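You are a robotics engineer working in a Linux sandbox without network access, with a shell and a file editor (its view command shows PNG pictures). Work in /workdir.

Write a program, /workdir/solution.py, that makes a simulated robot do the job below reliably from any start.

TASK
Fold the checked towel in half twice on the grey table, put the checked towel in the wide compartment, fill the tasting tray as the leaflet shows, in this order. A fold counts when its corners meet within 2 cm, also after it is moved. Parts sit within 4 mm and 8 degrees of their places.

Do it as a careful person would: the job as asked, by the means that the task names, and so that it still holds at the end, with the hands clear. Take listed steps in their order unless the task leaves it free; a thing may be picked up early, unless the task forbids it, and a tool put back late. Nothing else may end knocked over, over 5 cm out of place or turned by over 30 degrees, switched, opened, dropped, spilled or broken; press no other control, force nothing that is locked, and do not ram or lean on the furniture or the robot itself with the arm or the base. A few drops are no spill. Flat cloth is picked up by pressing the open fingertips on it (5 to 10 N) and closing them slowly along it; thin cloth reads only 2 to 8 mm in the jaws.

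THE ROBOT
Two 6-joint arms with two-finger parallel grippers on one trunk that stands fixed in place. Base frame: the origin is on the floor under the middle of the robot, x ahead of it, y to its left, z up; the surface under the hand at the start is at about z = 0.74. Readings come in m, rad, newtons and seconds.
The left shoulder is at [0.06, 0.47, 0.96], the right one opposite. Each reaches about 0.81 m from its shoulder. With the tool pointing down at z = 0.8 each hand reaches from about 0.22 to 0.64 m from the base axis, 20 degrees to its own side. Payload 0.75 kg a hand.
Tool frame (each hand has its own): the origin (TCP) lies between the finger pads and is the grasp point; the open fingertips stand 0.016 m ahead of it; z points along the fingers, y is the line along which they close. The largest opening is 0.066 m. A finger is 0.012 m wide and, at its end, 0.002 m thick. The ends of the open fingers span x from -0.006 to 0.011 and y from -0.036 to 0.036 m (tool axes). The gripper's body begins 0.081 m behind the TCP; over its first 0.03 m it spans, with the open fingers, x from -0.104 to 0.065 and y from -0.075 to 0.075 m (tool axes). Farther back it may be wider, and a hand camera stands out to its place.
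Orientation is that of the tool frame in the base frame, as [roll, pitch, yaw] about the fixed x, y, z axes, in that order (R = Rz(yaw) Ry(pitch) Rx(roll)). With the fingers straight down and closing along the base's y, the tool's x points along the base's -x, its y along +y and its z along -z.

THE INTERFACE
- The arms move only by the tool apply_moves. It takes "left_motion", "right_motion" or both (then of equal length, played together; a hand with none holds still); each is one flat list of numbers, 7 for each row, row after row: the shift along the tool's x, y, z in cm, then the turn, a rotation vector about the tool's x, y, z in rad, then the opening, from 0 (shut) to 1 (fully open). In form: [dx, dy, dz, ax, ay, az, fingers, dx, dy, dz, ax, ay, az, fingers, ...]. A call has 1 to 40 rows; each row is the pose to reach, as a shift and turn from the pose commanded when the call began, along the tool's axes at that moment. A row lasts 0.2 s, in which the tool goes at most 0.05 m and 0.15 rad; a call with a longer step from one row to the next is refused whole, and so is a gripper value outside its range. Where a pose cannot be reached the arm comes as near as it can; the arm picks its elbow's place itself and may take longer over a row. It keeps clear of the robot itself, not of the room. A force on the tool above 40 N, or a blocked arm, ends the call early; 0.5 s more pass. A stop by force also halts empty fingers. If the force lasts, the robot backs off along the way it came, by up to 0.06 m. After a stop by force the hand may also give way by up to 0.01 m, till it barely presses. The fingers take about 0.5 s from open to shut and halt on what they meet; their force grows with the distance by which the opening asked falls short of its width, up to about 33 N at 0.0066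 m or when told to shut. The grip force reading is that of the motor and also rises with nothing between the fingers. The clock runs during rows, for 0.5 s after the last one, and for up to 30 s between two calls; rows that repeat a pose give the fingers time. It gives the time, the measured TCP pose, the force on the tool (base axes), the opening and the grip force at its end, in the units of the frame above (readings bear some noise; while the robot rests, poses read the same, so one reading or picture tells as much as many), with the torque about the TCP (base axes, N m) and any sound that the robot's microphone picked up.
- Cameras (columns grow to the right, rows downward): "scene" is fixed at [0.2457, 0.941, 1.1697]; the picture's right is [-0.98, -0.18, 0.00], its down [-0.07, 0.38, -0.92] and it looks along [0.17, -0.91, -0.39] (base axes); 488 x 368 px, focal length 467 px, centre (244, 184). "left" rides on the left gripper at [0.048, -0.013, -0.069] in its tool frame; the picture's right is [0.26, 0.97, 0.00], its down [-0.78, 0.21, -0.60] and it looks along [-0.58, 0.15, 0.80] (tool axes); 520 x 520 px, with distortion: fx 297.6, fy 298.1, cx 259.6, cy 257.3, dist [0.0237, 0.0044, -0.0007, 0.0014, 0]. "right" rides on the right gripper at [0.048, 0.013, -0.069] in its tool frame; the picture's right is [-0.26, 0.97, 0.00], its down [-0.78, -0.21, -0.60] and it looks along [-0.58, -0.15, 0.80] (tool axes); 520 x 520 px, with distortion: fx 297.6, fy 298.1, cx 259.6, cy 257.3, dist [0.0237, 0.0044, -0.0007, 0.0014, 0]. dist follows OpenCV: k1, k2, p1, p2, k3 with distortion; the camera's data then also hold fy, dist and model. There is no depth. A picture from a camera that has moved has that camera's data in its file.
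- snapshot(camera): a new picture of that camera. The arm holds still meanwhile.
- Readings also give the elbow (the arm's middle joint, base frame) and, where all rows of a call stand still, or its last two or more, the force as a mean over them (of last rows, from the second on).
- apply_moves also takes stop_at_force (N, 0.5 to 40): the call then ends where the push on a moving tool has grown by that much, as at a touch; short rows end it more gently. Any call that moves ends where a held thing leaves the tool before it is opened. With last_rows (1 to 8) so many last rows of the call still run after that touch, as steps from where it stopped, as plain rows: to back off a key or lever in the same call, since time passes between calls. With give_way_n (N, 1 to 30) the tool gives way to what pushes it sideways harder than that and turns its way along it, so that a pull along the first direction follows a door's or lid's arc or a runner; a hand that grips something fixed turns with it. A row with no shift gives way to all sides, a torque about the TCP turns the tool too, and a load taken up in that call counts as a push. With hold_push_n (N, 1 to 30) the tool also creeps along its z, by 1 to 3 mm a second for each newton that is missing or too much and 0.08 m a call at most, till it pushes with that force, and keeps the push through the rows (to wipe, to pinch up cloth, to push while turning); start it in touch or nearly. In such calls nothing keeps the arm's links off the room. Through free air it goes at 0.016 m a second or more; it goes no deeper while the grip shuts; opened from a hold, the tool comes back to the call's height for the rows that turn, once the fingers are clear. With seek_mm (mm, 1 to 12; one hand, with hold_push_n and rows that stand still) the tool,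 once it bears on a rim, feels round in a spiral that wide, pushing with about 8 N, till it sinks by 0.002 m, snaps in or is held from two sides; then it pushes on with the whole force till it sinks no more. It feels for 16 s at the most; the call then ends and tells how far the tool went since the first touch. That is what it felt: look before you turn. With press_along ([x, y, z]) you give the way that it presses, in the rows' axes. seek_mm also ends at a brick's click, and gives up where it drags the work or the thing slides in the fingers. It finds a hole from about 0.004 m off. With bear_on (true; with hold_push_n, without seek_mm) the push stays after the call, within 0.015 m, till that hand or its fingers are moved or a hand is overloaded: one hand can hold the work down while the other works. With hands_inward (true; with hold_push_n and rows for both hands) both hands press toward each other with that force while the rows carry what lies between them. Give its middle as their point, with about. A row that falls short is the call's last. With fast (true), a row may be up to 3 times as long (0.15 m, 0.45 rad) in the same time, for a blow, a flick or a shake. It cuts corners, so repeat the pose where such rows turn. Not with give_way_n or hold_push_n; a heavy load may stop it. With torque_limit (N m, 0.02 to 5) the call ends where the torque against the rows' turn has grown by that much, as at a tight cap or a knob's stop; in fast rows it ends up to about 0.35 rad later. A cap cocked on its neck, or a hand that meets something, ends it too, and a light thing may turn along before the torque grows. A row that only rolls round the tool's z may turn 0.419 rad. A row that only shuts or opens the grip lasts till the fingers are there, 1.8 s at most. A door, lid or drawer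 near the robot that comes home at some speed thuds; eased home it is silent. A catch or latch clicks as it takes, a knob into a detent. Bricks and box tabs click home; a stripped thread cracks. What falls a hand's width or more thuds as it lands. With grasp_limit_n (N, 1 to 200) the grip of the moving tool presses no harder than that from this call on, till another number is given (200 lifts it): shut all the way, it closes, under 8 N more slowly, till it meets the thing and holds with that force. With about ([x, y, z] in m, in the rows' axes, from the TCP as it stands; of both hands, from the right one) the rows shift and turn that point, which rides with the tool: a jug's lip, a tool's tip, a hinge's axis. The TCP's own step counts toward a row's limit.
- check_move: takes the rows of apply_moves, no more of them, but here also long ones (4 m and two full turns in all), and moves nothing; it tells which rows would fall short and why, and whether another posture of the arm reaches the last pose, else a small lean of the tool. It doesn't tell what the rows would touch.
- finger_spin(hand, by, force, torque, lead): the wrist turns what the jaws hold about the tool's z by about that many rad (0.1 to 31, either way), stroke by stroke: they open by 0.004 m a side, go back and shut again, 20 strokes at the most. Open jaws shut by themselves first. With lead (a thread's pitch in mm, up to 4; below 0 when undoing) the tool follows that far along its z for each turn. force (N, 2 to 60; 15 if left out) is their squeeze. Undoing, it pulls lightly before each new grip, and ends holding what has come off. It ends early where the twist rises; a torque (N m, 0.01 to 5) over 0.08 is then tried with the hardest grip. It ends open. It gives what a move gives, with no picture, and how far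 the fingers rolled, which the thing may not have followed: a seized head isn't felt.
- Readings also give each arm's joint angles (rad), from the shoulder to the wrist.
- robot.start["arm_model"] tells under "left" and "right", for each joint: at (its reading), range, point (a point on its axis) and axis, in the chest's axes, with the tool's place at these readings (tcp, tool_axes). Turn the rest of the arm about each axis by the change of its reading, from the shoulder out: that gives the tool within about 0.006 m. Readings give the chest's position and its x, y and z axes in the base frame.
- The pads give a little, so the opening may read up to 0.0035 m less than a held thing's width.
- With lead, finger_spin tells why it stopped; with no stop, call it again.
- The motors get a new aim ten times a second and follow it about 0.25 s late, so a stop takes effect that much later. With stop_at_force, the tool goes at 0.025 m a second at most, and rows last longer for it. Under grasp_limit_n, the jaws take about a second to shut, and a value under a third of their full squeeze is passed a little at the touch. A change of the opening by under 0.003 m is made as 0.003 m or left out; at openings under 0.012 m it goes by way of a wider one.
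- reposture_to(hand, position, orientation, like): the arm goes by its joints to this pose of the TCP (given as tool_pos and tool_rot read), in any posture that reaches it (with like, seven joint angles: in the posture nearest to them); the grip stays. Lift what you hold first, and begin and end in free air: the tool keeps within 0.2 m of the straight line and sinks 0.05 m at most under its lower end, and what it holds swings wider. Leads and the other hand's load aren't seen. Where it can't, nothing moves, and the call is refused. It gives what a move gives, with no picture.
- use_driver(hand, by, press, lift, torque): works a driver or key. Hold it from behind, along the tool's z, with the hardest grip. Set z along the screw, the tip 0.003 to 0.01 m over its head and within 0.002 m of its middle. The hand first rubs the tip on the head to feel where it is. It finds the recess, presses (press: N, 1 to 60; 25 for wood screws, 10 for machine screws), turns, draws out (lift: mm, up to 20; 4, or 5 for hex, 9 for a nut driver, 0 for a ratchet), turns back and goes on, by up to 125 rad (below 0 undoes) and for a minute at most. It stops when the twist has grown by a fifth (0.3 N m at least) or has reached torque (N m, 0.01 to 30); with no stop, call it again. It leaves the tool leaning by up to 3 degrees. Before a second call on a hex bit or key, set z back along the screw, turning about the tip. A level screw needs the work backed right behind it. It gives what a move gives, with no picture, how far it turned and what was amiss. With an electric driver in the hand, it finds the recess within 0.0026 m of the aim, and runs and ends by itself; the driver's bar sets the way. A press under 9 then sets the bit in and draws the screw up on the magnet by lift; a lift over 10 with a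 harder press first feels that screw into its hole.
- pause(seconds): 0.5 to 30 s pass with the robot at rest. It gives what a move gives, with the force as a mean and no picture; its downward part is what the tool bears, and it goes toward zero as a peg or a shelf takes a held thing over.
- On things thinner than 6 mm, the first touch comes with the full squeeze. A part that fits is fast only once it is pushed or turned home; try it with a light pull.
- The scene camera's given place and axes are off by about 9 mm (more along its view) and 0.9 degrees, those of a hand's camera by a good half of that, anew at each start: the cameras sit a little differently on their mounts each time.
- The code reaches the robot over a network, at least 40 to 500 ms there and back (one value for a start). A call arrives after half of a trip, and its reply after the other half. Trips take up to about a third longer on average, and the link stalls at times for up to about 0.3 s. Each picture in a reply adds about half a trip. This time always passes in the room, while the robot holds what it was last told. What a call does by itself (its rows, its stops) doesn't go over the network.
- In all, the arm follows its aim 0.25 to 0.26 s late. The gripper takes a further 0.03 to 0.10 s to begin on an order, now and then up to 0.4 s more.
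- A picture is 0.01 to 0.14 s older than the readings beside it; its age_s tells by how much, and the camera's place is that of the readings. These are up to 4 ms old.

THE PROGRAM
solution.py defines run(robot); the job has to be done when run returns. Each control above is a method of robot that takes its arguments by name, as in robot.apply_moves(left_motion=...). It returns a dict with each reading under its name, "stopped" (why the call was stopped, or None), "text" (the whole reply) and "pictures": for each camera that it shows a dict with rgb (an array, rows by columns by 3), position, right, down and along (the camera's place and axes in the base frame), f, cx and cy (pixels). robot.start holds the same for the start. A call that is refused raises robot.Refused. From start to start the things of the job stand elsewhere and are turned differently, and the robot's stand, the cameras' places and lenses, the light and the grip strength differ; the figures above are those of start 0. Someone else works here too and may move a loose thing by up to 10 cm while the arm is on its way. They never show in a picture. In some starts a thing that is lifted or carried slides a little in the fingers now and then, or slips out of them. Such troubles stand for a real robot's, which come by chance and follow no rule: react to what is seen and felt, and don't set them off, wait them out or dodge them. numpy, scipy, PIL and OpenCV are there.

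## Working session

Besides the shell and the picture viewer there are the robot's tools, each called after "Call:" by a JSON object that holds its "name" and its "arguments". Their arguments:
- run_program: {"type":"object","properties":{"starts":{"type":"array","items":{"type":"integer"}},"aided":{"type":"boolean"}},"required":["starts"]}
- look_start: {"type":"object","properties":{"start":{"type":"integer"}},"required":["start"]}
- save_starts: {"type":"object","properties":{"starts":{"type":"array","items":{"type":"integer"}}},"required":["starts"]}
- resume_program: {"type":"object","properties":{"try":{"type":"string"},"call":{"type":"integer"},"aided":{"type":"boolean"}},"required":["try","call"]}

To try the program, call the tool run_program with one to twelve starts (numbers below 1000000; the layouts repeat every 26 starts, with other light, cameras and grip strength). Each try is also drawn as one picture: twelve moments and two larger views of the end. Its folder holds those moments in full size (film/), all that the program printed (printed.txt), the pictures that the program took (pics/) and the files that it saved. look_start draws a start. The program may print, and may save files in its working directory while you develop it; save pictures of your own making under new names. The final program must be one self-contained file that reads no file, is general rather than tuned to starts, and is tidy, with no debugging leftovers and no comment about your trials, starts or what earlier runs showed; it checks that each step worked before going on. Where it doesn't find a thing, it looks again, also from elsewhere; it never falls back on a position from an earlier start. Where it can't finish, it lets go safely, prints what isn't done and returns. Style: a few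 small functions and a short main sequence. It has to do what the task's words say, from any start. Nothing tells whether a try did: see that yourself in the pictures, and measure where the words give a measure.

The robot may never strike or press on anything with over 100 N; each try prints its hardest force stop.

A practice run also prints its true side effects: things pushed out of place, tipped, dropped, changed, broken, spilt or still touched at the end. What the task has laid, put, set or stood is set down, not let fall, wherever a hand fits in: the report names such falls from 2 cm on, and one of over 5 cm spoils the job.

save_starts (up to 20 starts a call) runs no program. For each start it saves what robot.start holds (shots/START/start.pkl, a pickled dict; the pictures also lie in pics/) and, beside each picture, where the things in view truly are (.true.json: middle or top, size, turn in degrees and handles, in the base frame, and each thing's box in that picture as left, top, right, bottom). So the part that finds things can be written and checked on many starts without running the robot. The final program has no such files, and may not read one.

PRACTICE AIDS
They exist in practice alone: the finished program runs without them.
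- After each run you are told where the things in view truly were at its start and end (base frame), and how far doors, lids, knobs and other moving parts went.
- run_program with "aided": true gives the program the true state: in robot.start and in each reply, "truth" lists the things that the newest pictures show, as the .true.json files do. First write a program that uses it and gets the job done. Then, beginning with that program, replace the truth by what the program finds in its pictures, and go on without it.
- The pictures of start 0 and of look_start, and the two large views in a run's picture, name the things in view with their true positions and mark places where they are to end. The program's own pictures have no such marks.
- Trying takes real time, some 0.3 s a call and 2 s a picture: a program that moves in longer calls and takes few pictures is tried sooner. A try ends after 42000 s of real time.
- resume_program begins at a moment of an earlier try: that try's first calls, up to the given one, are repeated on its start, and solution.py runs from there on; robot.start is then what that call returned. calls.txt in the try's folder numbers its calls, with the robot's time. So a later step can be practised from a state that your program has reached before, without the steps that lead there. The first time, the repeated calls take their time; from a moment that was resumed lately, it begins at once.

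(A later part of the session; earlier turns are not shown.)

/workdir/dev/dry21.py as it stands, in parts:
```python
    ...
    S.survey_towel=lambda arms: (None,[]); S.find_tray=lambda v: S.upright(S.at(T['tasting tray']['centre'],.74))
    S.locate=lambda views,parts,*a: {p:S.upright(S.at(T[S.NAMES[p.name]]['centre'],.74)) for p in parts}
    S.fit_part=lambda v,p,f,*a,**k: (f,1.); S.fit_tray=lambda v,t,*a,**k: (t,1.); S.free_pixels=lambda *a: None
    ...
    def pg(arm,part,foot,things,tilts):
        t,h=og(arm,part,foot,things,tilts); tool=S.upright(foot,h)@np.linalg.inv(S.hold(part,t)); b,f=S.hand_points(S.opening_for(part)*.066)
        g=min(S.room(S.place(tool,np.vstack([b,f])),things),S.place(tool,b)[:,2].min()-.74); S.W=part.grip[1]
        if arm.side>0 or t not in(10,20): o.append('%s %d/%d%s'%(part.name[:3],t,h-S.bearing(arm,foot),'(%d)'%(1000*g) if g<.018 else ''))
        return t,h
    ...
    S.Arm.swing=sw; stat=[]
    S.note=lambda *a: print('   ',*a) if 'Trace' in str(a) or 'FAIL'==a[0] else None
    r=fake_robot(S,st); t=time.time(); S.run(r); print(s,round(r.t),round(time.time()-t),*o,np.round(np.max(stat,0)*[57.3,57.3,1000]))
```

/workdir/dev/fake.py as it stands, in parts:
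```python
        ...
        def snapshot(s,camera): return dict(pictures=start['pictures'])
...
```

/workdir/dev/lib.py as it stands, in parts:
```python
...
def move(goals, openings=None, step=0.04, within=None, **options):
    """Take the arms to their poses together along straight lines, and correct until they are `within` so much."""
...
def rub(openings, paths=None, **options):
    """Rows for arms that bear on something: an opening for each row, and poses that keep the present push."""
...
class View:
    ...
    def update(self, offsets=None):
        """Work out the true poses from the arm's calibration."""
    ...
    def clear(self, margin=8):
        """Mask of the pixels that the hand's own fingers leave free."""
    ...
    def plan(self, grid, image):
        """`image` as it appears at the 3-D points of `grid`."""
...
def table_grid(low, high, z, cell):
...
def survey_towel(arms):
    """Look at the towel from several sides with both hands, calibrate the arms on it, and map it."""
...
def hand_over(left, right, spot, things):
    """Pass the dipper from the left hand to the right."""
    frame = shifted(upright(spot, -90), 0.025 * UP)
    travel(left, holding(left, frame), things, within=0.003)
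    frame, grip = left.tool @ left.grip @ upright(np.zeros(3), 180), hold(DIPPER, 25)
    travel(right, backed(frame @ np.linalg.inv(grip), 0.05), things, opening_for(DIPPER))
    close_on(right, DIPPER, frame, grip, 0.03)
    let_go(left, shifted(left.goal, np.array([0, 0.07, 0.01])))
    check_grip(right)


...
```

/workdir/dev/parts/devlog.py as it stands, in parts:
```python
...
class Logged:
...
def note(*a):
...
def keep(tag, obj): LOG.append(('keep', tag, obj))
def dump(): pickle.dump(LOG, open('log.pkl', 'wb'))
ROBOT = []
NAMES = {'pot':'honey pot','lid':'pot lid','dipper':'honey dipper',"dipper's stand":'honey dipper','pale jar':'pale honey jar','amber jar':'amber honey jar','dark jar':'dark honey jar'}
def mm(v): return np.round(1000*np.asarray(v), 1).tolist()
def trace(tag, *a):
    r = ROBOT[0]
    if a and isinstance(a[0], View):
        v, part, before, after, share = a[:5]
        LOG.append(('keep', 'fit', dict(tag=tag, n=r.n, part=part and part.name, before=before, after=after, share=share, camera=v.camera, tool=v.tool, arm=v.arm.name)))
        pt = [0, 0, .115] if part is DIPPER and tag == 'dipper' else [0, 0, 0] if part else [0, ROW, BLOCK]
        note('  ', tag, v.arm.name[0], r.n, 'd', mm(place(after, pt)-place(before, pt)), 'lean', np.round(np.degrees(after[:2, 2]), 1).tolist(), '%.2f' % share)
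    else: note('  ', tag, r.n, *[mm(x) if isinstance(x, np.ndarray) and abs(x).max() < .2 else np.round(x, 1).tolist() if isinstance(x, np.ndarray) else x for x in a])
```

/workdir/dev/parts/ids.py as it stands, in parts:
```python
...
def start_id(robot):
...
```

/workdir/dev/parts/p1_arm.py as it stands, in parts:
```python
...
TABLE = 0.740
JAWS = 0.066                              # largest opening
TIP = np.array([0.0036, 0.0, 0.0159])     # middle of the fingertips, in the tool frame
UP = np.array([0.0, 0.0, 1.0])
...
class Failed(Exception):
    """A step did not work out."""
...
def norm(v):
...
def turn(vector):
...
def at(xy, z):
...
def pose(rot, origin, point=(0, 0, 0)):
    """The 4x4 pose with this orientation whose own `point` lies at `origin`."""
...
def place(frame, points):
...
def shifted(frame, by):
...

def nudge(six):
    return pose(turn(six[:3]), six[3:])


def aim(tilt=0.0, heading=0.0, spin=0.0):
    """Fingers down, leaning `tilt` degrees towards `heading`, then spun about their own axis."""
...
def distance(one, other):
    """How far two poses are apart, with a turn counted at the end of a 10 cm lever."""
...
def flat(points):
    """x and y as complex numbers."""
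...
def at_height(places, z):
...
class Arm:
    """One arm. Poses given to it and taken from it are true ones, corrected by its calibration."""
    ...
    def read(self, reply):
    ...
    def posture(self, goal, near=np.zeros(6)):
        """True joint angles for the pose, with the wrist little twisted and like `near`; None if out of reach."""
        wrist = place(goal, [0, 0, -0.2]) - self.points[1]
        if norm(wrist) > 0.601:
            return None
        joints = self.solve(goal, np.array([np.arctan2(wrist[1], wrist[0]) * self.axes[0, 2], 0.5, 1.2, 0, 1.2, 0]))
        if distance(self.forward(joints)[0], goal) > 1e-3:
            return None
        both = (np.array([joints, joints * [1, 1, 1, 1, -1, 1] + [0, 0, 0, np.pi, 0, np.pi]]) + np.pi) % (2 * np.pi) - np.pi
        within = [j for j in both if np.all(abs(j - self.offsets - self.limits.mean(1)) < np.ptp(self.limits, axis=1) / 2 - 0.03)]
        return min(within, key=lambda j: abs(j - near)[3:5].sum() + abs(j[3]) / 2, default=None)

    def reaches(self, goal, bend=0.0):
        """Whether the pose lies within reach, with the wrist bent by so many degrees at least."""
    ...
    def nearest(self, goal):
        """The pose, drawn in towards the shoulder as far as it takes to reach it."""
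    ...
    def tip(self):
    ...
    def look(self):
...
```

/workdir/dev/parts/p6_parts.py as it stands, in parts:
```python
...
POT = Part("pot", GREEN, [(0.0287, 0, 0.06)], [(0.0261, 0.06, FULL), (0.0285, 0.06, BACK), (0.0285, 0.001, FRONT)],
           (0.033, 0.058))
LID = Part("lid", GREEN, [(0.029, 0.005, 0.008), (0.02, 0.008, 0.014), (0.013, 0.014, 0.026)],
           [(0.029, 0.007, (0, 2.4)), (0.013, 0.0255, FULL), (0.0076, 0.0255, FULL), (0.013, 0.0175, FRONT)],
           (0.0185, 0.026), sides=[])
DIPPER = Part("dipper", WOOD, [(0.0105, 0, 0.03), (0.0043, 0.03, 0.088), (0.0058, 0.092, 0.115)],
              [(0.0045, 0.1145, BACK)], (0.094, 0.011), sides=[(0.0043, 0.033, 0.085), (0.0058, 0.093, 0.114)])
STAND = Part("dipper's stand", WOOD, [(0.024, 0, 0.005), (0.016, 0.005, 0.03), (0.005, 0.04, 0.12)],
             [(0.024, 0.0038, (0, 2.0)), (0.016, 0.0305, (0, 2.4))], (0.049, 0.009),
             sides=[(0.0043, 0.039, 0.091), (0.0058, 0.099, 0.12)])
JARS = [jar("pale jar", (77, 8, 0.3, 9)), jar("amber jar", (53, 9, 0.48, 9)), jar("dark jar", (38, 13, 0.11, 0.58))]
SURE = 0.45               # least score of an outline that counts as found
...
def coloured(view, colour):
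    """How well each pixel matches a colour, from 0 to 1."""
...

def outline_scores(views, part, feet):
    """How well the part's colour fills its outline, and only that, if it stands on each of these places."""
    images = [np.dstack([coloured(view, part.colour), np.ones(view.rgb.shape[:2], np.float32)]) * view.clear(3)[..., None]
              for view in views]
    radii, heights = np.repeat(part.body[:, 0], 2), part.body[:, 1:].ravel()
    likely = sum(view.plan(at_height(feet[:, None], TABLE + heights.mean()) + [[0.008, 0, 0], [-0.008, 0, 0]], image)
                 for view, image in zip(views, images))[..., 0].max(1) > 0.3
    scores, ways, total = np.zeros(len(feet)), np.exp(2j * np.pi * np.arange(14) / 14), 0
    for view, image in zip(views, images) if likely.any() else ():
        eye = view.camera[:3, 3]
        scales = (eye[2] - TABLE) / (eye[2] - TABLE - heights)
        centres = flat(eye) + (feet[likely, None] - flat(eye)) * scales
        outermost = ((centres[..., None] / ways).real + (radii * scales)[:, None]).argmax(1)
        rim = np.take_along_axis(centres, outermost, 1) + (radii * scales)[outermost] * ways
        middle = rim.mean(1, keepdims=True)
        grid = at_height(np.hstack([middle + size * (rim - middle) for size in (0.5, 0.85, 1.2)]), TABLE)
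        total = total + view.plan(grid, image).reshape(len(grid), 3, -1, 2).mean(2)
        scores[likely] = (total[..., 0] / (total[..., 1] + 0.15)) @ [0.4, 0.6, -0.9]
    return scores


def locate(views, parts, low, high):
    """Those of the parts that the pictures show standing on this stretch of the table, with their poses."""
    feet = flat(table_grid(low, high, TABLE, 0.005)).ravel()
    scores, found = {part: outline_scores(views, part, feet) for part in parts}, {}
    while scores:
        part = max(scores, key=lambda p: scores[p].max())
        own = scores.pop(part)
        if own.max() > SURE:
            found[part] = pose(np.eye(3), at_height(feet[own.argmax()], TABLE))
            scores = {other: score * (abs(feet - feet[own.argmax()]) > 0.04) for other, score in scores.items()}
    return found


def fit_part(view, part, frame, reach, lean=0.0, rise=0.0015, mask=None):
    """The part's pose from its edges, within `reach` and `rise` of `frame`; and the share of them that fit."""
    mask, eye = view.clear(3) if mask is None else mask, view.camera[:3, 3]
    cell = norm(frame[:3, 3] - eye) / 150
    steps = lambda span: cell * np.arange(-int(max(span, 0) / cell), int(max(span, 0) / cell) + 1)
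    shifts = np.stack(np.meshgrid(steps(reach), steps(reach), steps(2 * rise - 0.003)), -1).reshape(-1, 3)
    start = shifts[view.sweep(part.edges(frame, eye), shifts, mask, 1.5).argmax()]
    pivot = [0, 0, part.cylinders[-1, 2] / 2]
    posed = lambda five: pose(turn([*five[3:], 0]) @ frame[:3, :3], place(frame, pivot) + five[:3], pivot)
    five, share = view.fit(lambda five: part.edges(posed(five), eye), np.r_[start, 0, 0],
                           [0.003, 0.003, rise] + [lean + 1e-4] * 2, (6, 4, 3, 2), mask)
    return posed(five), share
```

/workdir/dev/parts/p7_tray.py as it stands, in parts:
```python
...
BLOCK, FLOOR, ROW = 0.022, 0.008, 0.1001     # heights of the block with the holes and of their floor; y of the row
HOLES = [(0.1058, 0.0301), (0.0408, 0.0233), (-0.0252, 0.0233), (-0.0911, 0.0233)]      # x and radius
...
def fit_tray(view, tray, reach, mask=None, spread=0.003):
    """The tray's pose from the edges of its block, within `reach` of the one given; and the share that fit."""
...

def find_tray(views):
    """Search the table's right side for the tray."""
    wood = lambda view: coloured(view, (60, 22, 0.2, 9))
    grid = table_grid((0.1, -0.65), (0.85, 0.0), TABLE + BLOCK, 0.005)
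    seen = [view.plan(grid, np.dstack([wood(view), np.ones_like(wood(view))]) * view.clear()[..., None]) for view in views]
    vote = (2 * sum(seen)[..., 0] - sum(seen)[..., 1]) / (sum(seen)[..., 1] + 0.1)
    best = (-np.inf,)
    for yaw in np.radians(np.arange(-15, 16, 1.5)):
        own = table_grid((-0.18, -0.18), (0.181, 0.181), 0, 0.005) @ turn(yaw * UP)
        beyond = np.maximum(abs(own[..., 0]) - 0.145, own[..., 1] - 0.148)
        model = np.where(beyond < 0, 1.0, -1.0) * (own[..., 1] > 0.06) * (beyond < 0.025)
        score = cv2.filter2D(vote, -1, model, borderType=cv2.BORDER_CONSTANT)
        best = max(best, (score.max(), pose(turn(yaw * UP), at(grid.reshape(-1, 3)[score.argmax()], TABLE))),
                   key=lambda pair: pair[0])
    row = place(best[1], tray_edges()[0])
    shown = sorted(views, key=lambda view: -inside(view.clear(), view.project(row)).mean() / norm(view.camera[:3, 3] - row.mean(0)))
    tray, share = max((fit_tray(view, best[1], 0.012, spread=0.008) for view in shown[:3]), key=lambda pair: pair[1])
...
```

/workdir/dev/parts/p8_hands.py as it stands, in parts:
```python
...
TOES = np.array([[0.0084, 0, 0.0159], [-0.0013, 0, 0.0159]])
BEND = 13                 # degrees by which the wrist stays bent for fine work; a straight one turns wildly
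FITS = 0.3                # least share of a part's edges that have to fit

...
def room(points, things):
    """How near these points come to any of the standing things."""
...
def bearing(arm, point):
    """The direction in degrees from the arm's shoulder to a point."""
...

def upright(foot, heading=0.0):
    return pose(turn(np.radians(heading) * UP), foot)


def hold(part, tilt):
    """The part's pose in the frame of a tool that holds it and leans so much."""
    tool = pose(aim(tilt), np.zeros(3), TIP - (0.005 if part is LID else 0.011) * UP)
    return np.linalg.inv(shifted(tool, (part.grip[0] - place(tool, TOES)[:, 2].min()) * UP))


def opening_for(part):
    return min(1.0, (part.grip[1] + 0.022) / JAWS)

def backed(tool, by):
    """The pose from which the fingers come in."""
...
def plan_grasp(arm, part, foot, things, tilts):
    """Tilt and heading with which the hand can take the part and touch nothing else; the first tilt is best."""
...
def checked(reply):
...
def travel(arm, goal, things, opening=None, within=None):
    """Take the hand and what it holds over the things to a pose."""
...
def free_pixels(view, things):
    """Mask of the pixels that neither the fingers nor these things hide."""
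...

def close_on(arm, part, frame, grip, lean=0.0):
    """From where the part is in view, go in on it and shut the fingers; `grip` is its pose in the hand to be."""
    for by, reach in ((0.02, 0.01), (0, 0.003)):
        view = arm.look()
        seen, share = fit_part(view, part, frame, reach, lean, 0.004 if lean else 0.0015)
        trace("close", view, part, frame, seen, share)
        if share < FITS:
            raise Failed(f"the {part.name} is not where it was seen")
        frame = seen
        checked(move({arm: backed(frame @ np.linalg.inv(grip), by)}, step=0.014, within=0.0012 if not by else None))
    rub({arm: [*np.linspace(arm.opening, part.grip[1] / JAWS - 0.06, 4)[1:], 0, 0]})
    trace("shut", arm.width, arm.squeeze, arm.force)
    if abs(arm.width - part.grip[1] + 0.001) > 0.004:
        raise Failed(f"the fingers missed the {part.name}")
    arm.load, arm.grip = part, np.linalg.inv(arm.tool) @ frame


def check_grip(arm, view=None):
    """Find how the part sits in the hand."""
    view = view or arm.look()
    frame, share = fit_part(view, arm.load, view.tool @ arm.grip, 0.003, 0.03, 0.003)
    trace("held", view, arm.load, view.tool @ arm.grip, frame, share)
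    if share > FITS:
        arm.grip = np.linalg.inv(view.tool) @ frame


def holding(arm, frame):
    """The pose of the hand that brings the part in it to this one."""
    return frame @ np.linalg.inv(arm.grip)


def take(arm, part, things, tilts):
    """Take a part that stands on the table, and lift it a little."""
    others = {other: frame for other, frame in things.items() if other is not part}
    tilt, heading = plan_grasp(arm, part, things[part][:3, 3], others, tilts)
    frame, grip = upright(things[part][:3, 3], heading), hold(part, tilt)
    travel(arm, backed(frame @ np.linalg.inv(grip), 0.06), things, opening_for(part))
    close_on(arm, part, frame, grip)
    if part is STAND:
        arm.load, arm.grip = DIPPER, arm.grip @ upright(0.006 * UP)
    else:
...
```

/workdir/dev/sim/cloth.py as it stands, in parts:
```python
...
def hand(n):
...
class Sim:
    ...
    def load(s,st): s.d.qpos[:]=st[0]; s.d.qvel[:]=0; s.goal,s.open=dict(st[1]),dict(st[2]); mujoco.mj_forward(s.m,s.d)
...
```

View /workdir/dev/m.png

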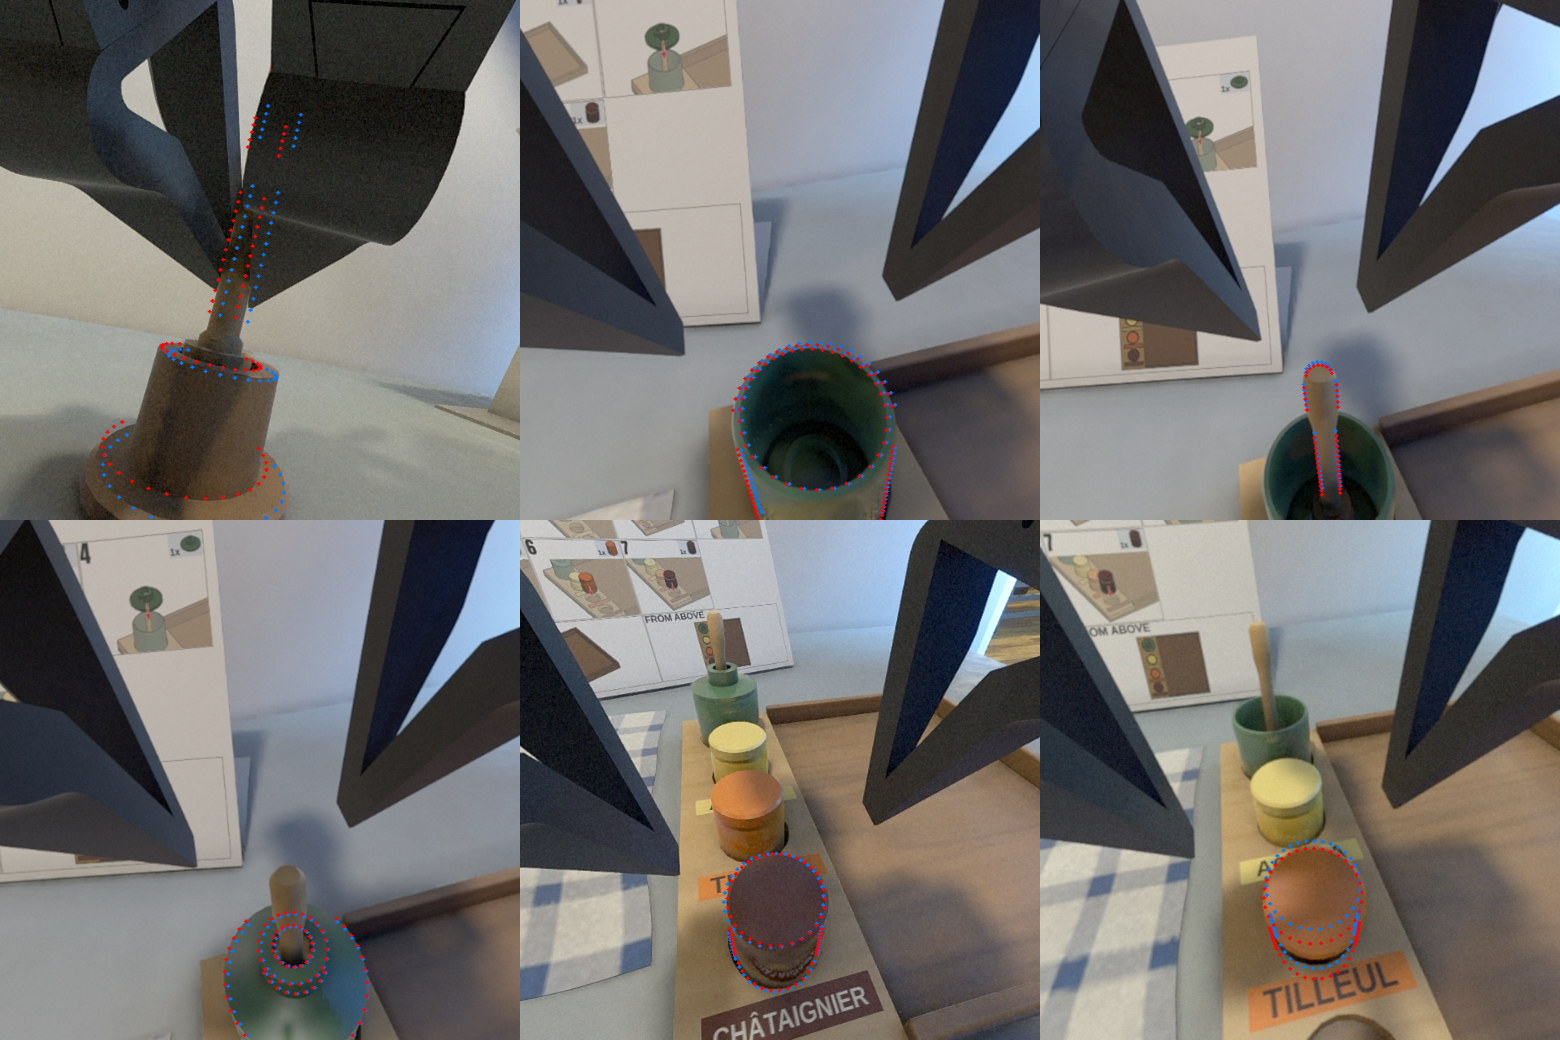

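```bash
cd /workdir/dev; grep -h "held [lr]" ../runs/021_start*/out.txt | python3 -c "
import sys,re,numpy as np
A=np.array([[float(x) for x in re.findall(r'-?\d+\.\d+',l)] for l in sys.stdin if 'FAIL' not in l]); print(len(A),np.percentile(abs(A[:,:5]),[50,95,100],axis=0),np.percentile(A[:,5],[0,5,50]))"
python3 - <<'E'
p='parts/p1_arm.py'; s=open(p).read()
s=s.replace("np.ptp(self.limits, axis=1) / 2 - 0.03)]","np.ptp(self.limits, axis=1) / 2 - 0.012)]"); open(p,'w').write(s)
p='parts/p6_parts.py'; s=open(p).read()
old=s[s.index("def outline_scores("):s.index("def fit_part(")]
new='''def outline_scores(views, part, feet):
    """How well the part's colour fills its outline, and only that, if it stands on each of these places."""
    images = [np.dstack([coloured(view, part.colour), np.ones(view.rgb.shape[:2], np.float32)]) * view.clear(3)[..., None]
              for view in views]
    radii, heights = np.repeat(part.body[:, 0], 2), part.body[:, 1:].ravel()
    likely = sum(view.plan(feet[:, None] + [[0.008, 0, heights.mean()], [-0.008, 0, heights.mean()]], image)
                 for view, image in zip(views, images))[..., 0].max(1) > 0.3
    scores, ways, total = np.zeros(len(feet)), np.exp(2j * np.pi * np.arange(14) / 14), 0
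    for view, image in zip(views, images) if likely.any() else ():
        eye = view.camera[:3, 3]
        scales = (eye[2] - TABLE) / (eye[2] - feet[likely, 2:] - heights)
        centres, sizes = flat(eye) + flat(feet[likely, None] - eye) * scales, radii * scales
        outermost = ((centres[..., None] / ways).real + sizes[..., None]).argmax(1)
        rim = np.take_along_axis(centres, outermost, 1) + np.take_along_axis(sizes, outermost, 1) * ways
        middle = rim.mean(1, keepdims=True)
        grid = at_height(np.hstack([middle + size * (rim - middle) for size in (0.5, 0.85, 1.2)]), TABLE)
        total = total + view.plan(grid, image).reshape(len(grid), 3, -1, 2).mean(2)
        scores[likely] = (total[..., 0] / (total[..., 1] + 0.15)) @ [0.4, 0.6, -0.9]
    return scores


def locate(views, parts, feet):
    """Those of the parts that the pictures show standing on one of these places, with their poses."""
    scores, found = {part: outline_scores(views, part, feet) for part in parts}, {}
    while scores:
        part = max(scores, key=lambda p: scores[p].max())
        own = scores.pop(part)
        if own.max() > SURE:
            found[part] = upright(feet[own.argmax()])
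            scores = {other: score * (norm(feet - feet[own.argmax()]) > 0.04) for other, score in scores.items()}
    return found


'''
s=s.replace(old,new); open(p,'w').write(s)
p='parts/p1_arm.py'; s=open(p).read()
s=s.replace('''def nudge(six):''','''def upright(foot, heading=0.0):
    return pose(turn(np.radians(heading) * UP), foot)


def nudge(six):'''); open(p,'w').write(s)
p='parts/p8_hands.py'; s=open(p).read()
s=s.replace('''def upright(foot, heading=0.0):
    return pose(turn(np.radians(heading) * UP), foot)


''','')
old=s[s.index("def hold(part"):s.index("def opening_for")]
s=s.replace(old,'''def hold(part, tilt):
    """The part's pose in the frame of a tool that holds it and leans so much."""
    stretched = 0.005 * (tilt > 50 and part in (POT, *JARS))
    tool = pose(aim(tilt), np.zeros(3), TIP - (0.005 if part is LID else 0.011 - stretched) * UP)
    return np.linalg.inv(shifted(tool, (part.grip[0] + stretched - place(tool, TOES)[:, 2].min()) * UP))


''')
s=s.replace("FITS = 0.3  ","FITS = 0.35 ")
s=s[:s.index("def close_on(")]+'''def close_on(arm, part, frame, grip, lean=0.0):
    """From where the part is in view, go in on it and shut the fingers; `grip` is its pose in the hand to be."""
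    for by, reach, within in ((0.02, 0.012, None), (0, 0.003, 0.002)):
        view = arm.look()
        seen, share = fit_part(view, part, frame, reach, lean, 0.004 if lean else 0.0015)
        trace("close", view, part, frame, seen, share)
        if share < FITS:
            raise Failed(f"the {part.name} is not where it was seen")
        frame = seen
        checked(move({arm: backed(frame @ np.linalg.inv(grip), by)}, step=0.014, within=within))
    rub({arm: [*np.linspace(arm.opening, part.grip[1] / JAWS - 0.06, 4)[1:], 0, 0]})
    trace("shut", arm.width, arm.squeeze, arm.force)
    if abs(arm.width - part.grip[1] + 0.001) > 0.006:
        raise Failed(f"the fingers missed the {part.name}")
    arm.load, arm.grip = part, np.linalg.inv(arm.tool) @ frame


def check_grip(arm):
    """Find how the part sits in the hand. Gives the picture."""
    view = arm.look()
    for reach, lean, rise in ((0.003, 0.03, 0.003), (0.006, 0.1, 0.007)):
        frame, share = fit_part(view, arm.load, view.tool @ arm.grip, reach, lean, rise)
        trace("held", view, arm.load, view.tool @ arm.grip, frame, share)
        if share > 0.5:
            arm.grip = np.linalg.inv(view.tool) @ frame
            break
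    return view


def holding(arm, frame):
    """The pose of the hand that brings the part in it to this one."""
    return frame @ np.linalg.inv(arm.grip)


def load_offset(arm, frame):
    """How far the part in the hand is from this pose."""
    return (arm.tool @ arm.grip - frame)[:3, 3]


def take(arm, part, things, tilts):
    """Take a standing part and lift it a little."""
    foot = things[part][:3, 3]
    others = {other: frame for other, frame in things.items() if other is not part}
    tilt, heading = plan_grasp(arm, part, foot, others, tilts)
    frame, grip = upright(foot, heading), hold(part, tilt)
    travel(arm, backed(frame @ np.linalg.inv(grip), 0.06), things, opening_for(part))
    close_on(arm, part, frame, grip)
    if part is STAND:
        arm.load, arm.grip = DIPPER, arm.grip @ upright(0.006 * UP)
    else:
        del things[part]
    checked(move({arm: shifted(arm.goal, (0.036 if part is STAND else 0.015) * UP)}, step=0.012))


def let_go(arm, away):
    """Open the fingers and take the hand off the part to a pose."""
    rub({arm: np.linspace(arm.width / JAWS, opening_for(arm.load), 4)[1:]})
    arm.load = None
    checked(move({arm: arm.nearest(away)}, step=0.025))


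def set_down(arm, foot, things):
    """Stand the part in the hand on the table."""
    frames = [upright(foot, bearing(arm, foot) + swing) for swing in (0, -15, -30, -45)]
    frame = next((f for f in frames if all(arm.reaches(backed(holding(arm, f), by), BEND) for by in (0, 0.06))), frames[0])
    travel(arm, holding(arm, shifted(frame, 0.012 * UP)), things)
    checked(move({arm: holding(arm, shifted(frame, -0.002 * UP))}, step=0.007, free=False))
    things[arm.load] = upright(at(foot + load_offset(arm, frame), foot[2]))
    trace("set", load_offset(arm, frame), arm.force)
    let_go(arm, backed(arm.goal, 0.06))


def enter(arm, mouth):
    """Lower the part in the hand a little way into an opening, or over a peg."""
    checked(move({arm: holding(arm, shifted(mouth, 0.003 * UP))}, step=0.015, within=0.001))
    trace("over", load_offset(arm, mouth), arm.force)
    checked(move({arm: holding(arm, shifted(mouth, -0.0075 * UP))}, step=0.005, free=False))
    trace("in", load_offset(arm, mouth), arm.force)
    if load_offset(arm, mouth)[2] > (-0.0045 if arm.force[2] > 7 else -0.002):
        raise Failed(f"the {arm.load.name} has met a rim")


def settle(arm, seat, within):
    """Lower the part in the hand on its seat, easing it back if it wedges."""
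    target = shifted(seat, -0.002 * UP)
    for _ in range(3):
        checked(move({arm: holding(arm, target)}, step=0.006, free=False))
        offset = load_offset(arm, seat)
        trace("down", offset, arm.force)
        if offset[2] < 0.0035:
            return
        target = shifted(target, -at(0.7 * offset, 0.001))
    if offset[2] > within:
        raise Failed(f"the {arm.load.name} does not go home")
'''
open(p,'w').write(s)
E
cat > parts/p9_fill.py <<'E'


# ---------------------------------------------------------------- filling the tray

LEAFLET = [POT, DIPPER, LID, *JARS]       # the order of the leaflet's steps
SEATS = {POT: (0, 0), DIPPER: (0, 0.005), LID: (0, 0.053), JARS[0]: (1, 0), JARS[1]: (2, 0), JARS[2]: (3, 0)}
TILTS = [15, 20, 10, 5, 0, 25, 30, 35, 40, 45, 50, 55, 60, 65]


class Scene:
    """Where the tray and the things are, as far as that is known."""

    def __init__(self, tray):
        self.tray, self.things, self.seated = tray, {}, []
        self.tray_lost = False

    def seat(self, part):
        """The part's pose when it is in its place: its hole, and its height above that hole's floor."""
        hole, height = SEATS[part]
        return upright(place(self.tray, [HOLES[hole][0], ROW, FLOOR + height]))

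    def shift_tray(self, tray):
        for part in self.seated:
            self.things[part] = upright(place(tray @ np.linalg.inv(self.tray), self.things[part][:3, 3]))
        self.tray = tray

    def places(self, low, high):
        """The places on this stretch of the table, or on the tray, where something may stand."""
        feet = table_grid(low, high, TABLE, 0.005).reshape(-1, 3)
        own = place(np.linalg.inv(self.tray), feet)
        in_hole = np.min([abs(flat(own) - x - 1j * ROW) for x, _ in HOLES], 0) < 0.005
        feet[:, 2] += np.where((own[:, 1] > 0.058) & ~in_hole, BLOCK, FLOOR) * (abs(own[:, :2]).max(1) < 0.146)
        return feet

    def middle(self, part):
        """A free place that both hands reach."""
        others = {other: frame for other, frame in self.things.items() if other is not part}
        spots = [np.array([min(self.tray[0, 3] - 0.05, 0.40) + ahead, -0.01, TABLE]) for ahead in (0, 0.05, -0.05)]
        return max(spots, key=lambda spot: min(room(spot, others), 0.1))


def park(arm, things):
    travel(arm, pose(aim(10, -30 * arm.side), np.array([0.38, 0.27 * arm.side, 0.93])), things, None if arm.load else 1.0)


def look_over(arm, scene):
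    """Look over the arm's side of the table from three places, and note the things that stand there."""
    stations = (((-15, 0, 0.31, 0.33), (0, -30, 0.42, 0.42), (-5, -10, 0.52, 0.3)) if arm.side > 0 else
                ((-5, 30, 0.33, -0.08), (-10, 60, 0.42, -0.36), (-15, 0, 0.33, -0.26)))
    views = []
    for tilt, heading, x, y in stations:
        travel(arm, arm.nearest(pose(aim(tilt, heading), np.array([x, y, 0.98]))), scene.things, None if arm.load else 1.0)
        views.append(arm.look())
    if scene.tray_lost and arm.side < 0:
        scene.shift_tray(find_tray(views, scene.things))
        scene.tray_lost = False
    feet = scene.places(*(((0.18, 0.06), (0.88, 0.62)) if arm.side > 0 else ((0.2, -0.56), (0.7, 0.12))))
    for part in scene.seated:
        feet = feet[norm(feet - scene.things[part][:3, 3]) > 0.03]
    wanted = [part for part in (POT, LID, *JARS, STAND) if part not in scene.seated and part is not arm.load]
    scene.things.update(locate(views, wanted if arm.side > 0 else [p for p in wanted if p not in scene.things], feet))
    trace("looked", arm.name, [(p.name, mm(f[:3, 3])) for p, f in scene.things.items()])


def hand_over(left, right, scene):
    """Pass the dipper from the left hand to the right."""
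    travel(left, holding(left, upright(scene.middle(DIPPER) + 0.025 * UP, -90)), scene.things)
    check_grip(left)
    frame, grip = left.tool @ left.grip @ upright(np.zeros(3), 180), hold(DIPPER, 25)
    travel(right, backed(frame @ np.linalg.inv(grip), 0.05), scene.things, opening_for(DIPPER))
    close_on(right, DIPPER, frame, grip, 0.03)
    let_go(left, shifted(left.goal, np.array([0, 0.07, 0.01])))


def sight(arm, scene, base, offsets, part=None, lean=0.0):
    """Hold the load at each of these offsets from `base`, and find from there the tray or a part that is in it."""
    for k, offset in enumerate(offsets):
        travel(arm, arm.nearest(holding(arm, shifted(base, np.array(offset)))), scene.things)
        view = check_grip(arm)
        hidden = {other: frame for other, frame in scene.things.items() if part is None}
        mask = free_pixels(view, {**hidden, arm.load: view.tool @ arm.grip})
        if part is None:
            seen, share = fit_tray(view, scene.tray, 0.002 if k else 0.01, mask)
        else:
            seen, share = fit_part(view, part, scene.things[part], 0.006, lean, mask=mask)
        trace("sight", view, part, scene.things.get(part, scene.tray), seen, share)
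        if share < 0.45 and k == 0:
            scene.tray_lost = True
            raise Failed("the tray is not where it was seen")
        if share >= 0.45 and part is None:
            scene.shift_tray(seen)
        elif share >= 0.45:
            scene.things[part] = seen
        base = scene.seat(arm.load) if part is None else upright(scene.things[part][:3, 3])


def put_in_place(arm, scene):
    """Put the part in the right hand in its place."""
    part, things = arm.load, scene.things
    in_pot = lambda height: upright(things[POT][:3, 3] + height * UP)
    if part is DIPPER:
        sight(arm, scene, in_pot(0), [(0, 0.045, 0.075), (0, 0, 0.075)], POT)
        seat = in_pot(SEATS[DIPPER][1])
        checked(move({arm: holding(arm, shifted(seat, 0.018 * UP))}, step=0.015, within=0.001))
    elif part is LID:
        sight(arm, scene, in_pot(SEATS[DIPPER][1]), [(0, 0.045, 0.13), (0, 0.04, 0.122)], DIPPER, 0.03)
        top, seat = upright(place(things[DIPPER], [0, 0, 0.115])), in_pot(SEATS[LID][1])
        enter(arm, top)
        checked(move({arm: holding(arm, shifted(seat, 0.01 * UP))}, step=0.01, within=0.002))
    else:
        sight(arm, scene, scene.seat(part), [(0, 0.05, 0.03), (0, 0, 0.022)])
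        seat = scene.seat(part)
        enter(arm, shifted(seat, (BLOCK - FLOOR) * UP))
    settle(arm, seat, 0.0045 if part is LID else 0.009)
    things[part] = seat
    let_go(arm, shifted(arm.tool, 0.07 * UP))


def is_seated(arm, part, scene):
    """Look whether the part sits in its place."""
    seat = scene.seat(part)
    if distance(arm.goal, seat @ np.linalg.inv(hold(part, 15))) > 0.1:
        travel(arm, arm.nearest(shifted(seat @ np.linalg.inv(hold(part, 20)), 0.07 * UP)), scene.things, 1.0)
    view = arm.look()
    frame, share = fit_part(view, part, seat, 0.004, 0.03, 0.004)
    trace("seated", view, part, seat, frame, share)
    return share > 0.5 and np.all(abs(frame - seat)[:3, 3] < ([0.007] * 3 if part is DIPPER else [0.0045, 0.0045, 0.006]))


def advance(arms, part, scene):
    """Do the next thing that brings the part nearer to its place."""
    left, right = arms
    thing = STAND if part is DIPPER and part not in scene.things else part
    if scene.tray_lost:
        look_over(right, scene)
    elif left.load:
        hand_over(left, right, scene) if part is DIPPER else set_down(left, scene.middle(part), scene.things)
        park(left, scene.things)
    elif right.load:
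        put_in_place(right, scene)
    elif thing not in scene.things:
        for arm in sorted(arms, key=lambda arm: -arm.side * scene.last_seen[1]):
            if thing not in scene.things:
                look_over(arm, scene)
                park(arm, scene.things)
    elif norm((scene.things[thing] - scene.seat(part))[:3, 3]) < 0.01 and is_seated(right, part, scene):
        scene.seated.append(part)
    elif scene.things[thing][1, 3] < 0.04 and thing is not STAND:
        take(right, thing, scene.things, [10, 15, 20, 25, 30, 40] if part in JARS else [20, 15, 25, 30, 40])
    else:
        if right.goal[1, 3] > -0.2:
            park(right, scene.things)
        take(left, thing, scene.things, [65, 70, 60] if part is DIPPER else TILTS)


def recover(arms, part, scene):
    """After a mishap: get the hands clear, and forget where the part was unless one of them still holds it."""
    thing = STAND if part is DIPPER and part not in scene.things else part
    for arm in arms:
        if arm.load and arm.width < 0.5 * arm.load.grip[1] - 0.002:
            scene.last_seen, arm.load = arm.tip, None
    if not any(arm.load for arm in arms) and thing in scene.things:
        scene.last_seen = scene.things.pop(thing)[:3, 3]
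    for arm in arms:
        if not arm.load and arm.tip[2] < TABLE + 0.15:
            rub({arm: np.linspace(arm.width / JAWS, max(arm.width / JAWS, opening_for(thing)), 4)[1:]})
            move({arm: arm.nearest(backed(arm.goal, 0.07))}, step=0.025)


def fill_tray(arms, scene):
    look_over(arms[0], scene)
    for part in LEAFLET:
        for _ in range(20):
            try:
                advance(arms, part, scene)
            except Failed as trouble:
                trace("FAIL", str(trouble))
                recover(arms, part, scene)
            if part in scene.seated:
                trace("done", part)
                break
        else:
            raise Failed(f"the {part.name} is not in its place")
E
python3 - <<'E'
p='parts/p9_fill.py'; s=open(p).read()
s=s.replace("        self.tray_lost = False\n\n    def seat","        self.tray_lost, self.last_seen = False, np.ones(3)\n\n    def seat"); open(p,'w').write(s)
p='parts/p7_tray.py'; s=open(p).read()
s=s.replace("def find_tray(views):","def find_tray(views, things=()):"); open(p,'w').write(s)
p='parts/devlog.py'; s=open(p).read()
s=s.replace("    if a and isinstance(a[0], View):","""    if tag in ('done', 'FAIL'):
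        if tag == 'done': r.part = LEAFLET[min(LEAFLET.index(a[0])+1, 5)]
        r.snapshot(camera='scene'); keep(tag, 0); part = a[0] if tag == 'done' else getattr(r, 'part', POT); t = r.thing(NAMES[part.name])
        note(tag, part.name if tag == 'done' else a[0], r.n, r.last['time'], t and (mm(t['centre']), t.get('tilt')))
    elif a and isinstance(a[0], View):""").replace("tag == 'dipper' else","tag == 'sight' else")
open(p,'w').write(s)
E
cat > parts/exp22.py <<'E'
def run(robot):
    sid = start_id(robot); robot = Logged(robot); ROBOT[:] = [robot]
    arms = left, right = Arm(robot, 'left'), Arm(robot, 'right')
    note(sid, time.ctime()[11:19])
    try:
        sheet, views = survey_towel(arms); keep('calib', {a.name: (a.offsets, a.remount) for a in arms})
        scene = Scene(find_tray([v for v in views if v.arm is right]))
        fill_tray(arms, scene)
    except Exception as e:
        import traceback; note(traceback.format_exc()[-900:])
    finally:
        dump()
E
./build.sh exp22.py; python3 - <<'E'
s=open('/workdir/dev/dry21.py').read()
s=s.replace("S.locate=lambda views,parts,*a: {p:S.upright(S.at(T[S.NAMES[p.name]]['centre'],.74)) for p in parts}","S.locate=lambda views,parts,*a: {p:S.upright(S.at(T[S.NAMES[p.name]]['centre'],.74)+[.006,0,0]) for p in parts}")
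s=s.replace("or 'FAIL'==a[0]","or 'FAIL'==a[0] or 'Error' in str(a)")
open('/workdir/dev/dry22.py','w').write(s)
E
sed -i "s/S.W=part.grip\[1\]/S.W=part.grip[1]-.001/" dry22.py; python3 dry22.py 2>&1 | cut -c1-250 | head -50
```

```text
244 [[0.4   0.3   0.3   0.5   0.5  ]
 [2.2   1.9   1.985 1.785 2.   ]
 [3.4   3.1   4.3   2.6   2.9  ]] [0.38   0.6115 0.78  ]
0 261 6 pot 30/0 dip 65/-75 lid 15/0 pal 15/0 amb 15/0 dar 15/0 [112.   6. 143.]
1 263 6 pot 15/0 dip 65/0 lid 15/0 pal 15/-15 amb 55/-29 dar 15/-15 [ 86.  10. 171.]
2 264 6 pot 15/0 dip 65/0 lid 10/0 pal 15/0 amb 15/0 dar 15/0 [ 86.  10. 173.]
3 266 6 pot 15/0 dip 65/30 lid 15/0 pal 55/15 amb 15/0 dar 55/0 [114.  10. 162.]
4 259 6 pot 15/0 dip 65/-15 lid 15/0 pal 15/0 amb 15/0 dar 10/0 [123.   6. 143.]
5 257 6 pot 15/0 dip 65/-14 lid 15/0 pal 15/0 amb 15/0 dar 15/0 [117.   5. 143.]
6 263 6 pot 25/0 dip 65/-15 lid 15/0 pal 15/0 amb 15/0 dar 15/0 [124.   5. 143.]
7 266 4 pot 20/-15 dip 65/30 lid 15/0 pal 15/-30 amb 10/0 dar 15/0 [113.  10. 162.]
8 261 7 pot 15/0 dip 65/0 lid 15/0 pal 15/0 amb 15/-30 dar 10/0 [ 86.  10. 172.]
9 259 4 pot 15/0 dip 65/-15 lid 15/0 pal 15/0 amb 15/15 dar 15/-15 [113.   6. 143.]
10 260 5 pot 15/0 dip 65/-14 lid 15/0 pal 15/0 amb 15/-15 dar 15/-15 [123.   6. 143.]
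11 260 6 pot 35/-30 dip 65/0 lid 15/0 pal 15/0 amb 15/0 dar 15/-30 [ 84.   7. 143.]
12 261 6 pot 25/0 dip 65/0 lid 15/0 pal 15/-15 amb 15/0 dar 15/0 [ 86.  11. 174.]
13 266 6 pot 15/-15(17) dip 65/30 lid 15/-15 pal 15/0 amb 10/0 dar 15/0 [108.  10. 143.]
14 262 5 pot 15/0 dip 65/0 lid 15/0 pal 15/0 amb 15/0 dar 30/0 [ 92.  12. 179.]
15 260 4 pot 15/0 dip 65/-15 lid 15/-15 pal 15/0 amb 15/0 dar 10/0 [117.   6. 143.]
16 263 4 pot 15/0 dip 65/-15 lid 15/0 pal 15/0 amb 15/0 dar 10/0 [ 85.   6. 143.]
17 262 4 pot 15/0 dip 65/15 lid 15/0 pal 15/15 amb 15/0 dar 25/0 [126.   5. 143.]
18 261 8 pot 10/0 dip 65/-45 lid 15/0 pal 15/0 amb 15/0 dar 15/0 [112.   6. 143.]
19 261 8 pot 15/0 dip 65/-15 lid 15/0 pal 15/0 amb 15/0 dar 15/0 [119.   6. 143.]
20 266 8 pot 25/0 dip 65/45 lid 15/0 pal 15/0 amb 15/0 dar 15/0 [ 90.   8. 162.]
21 259 5 pot 15/0 dip 65/-15 lid 15/0 pal 10/0 amb 15/0 dar 15/0 [ 90.   6. 143.]
22 263 6 pot 15/0 dip 65/-60 lid 10/0 pal 15/0 amb 15/-15 dar 15/0 [112.   6. 143.]
23 261 4 pot 15/0 dip 65/-14 lid 15/0 pal 30/0 amb 15/0 dar 15/-15 [ 84.   6. 143.]
24 261 5 pot 15/0 dip 65/-15 lid 10/0 pal 10/0 amb 15/0 dar 15/0 [123.   6. 143.]
25 263 5 pot 15/0 dip 60/-45(16) lid 15/0 pal 15/0 amb 25/0 dar 15/0 [ 96.   5. 143.]
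```

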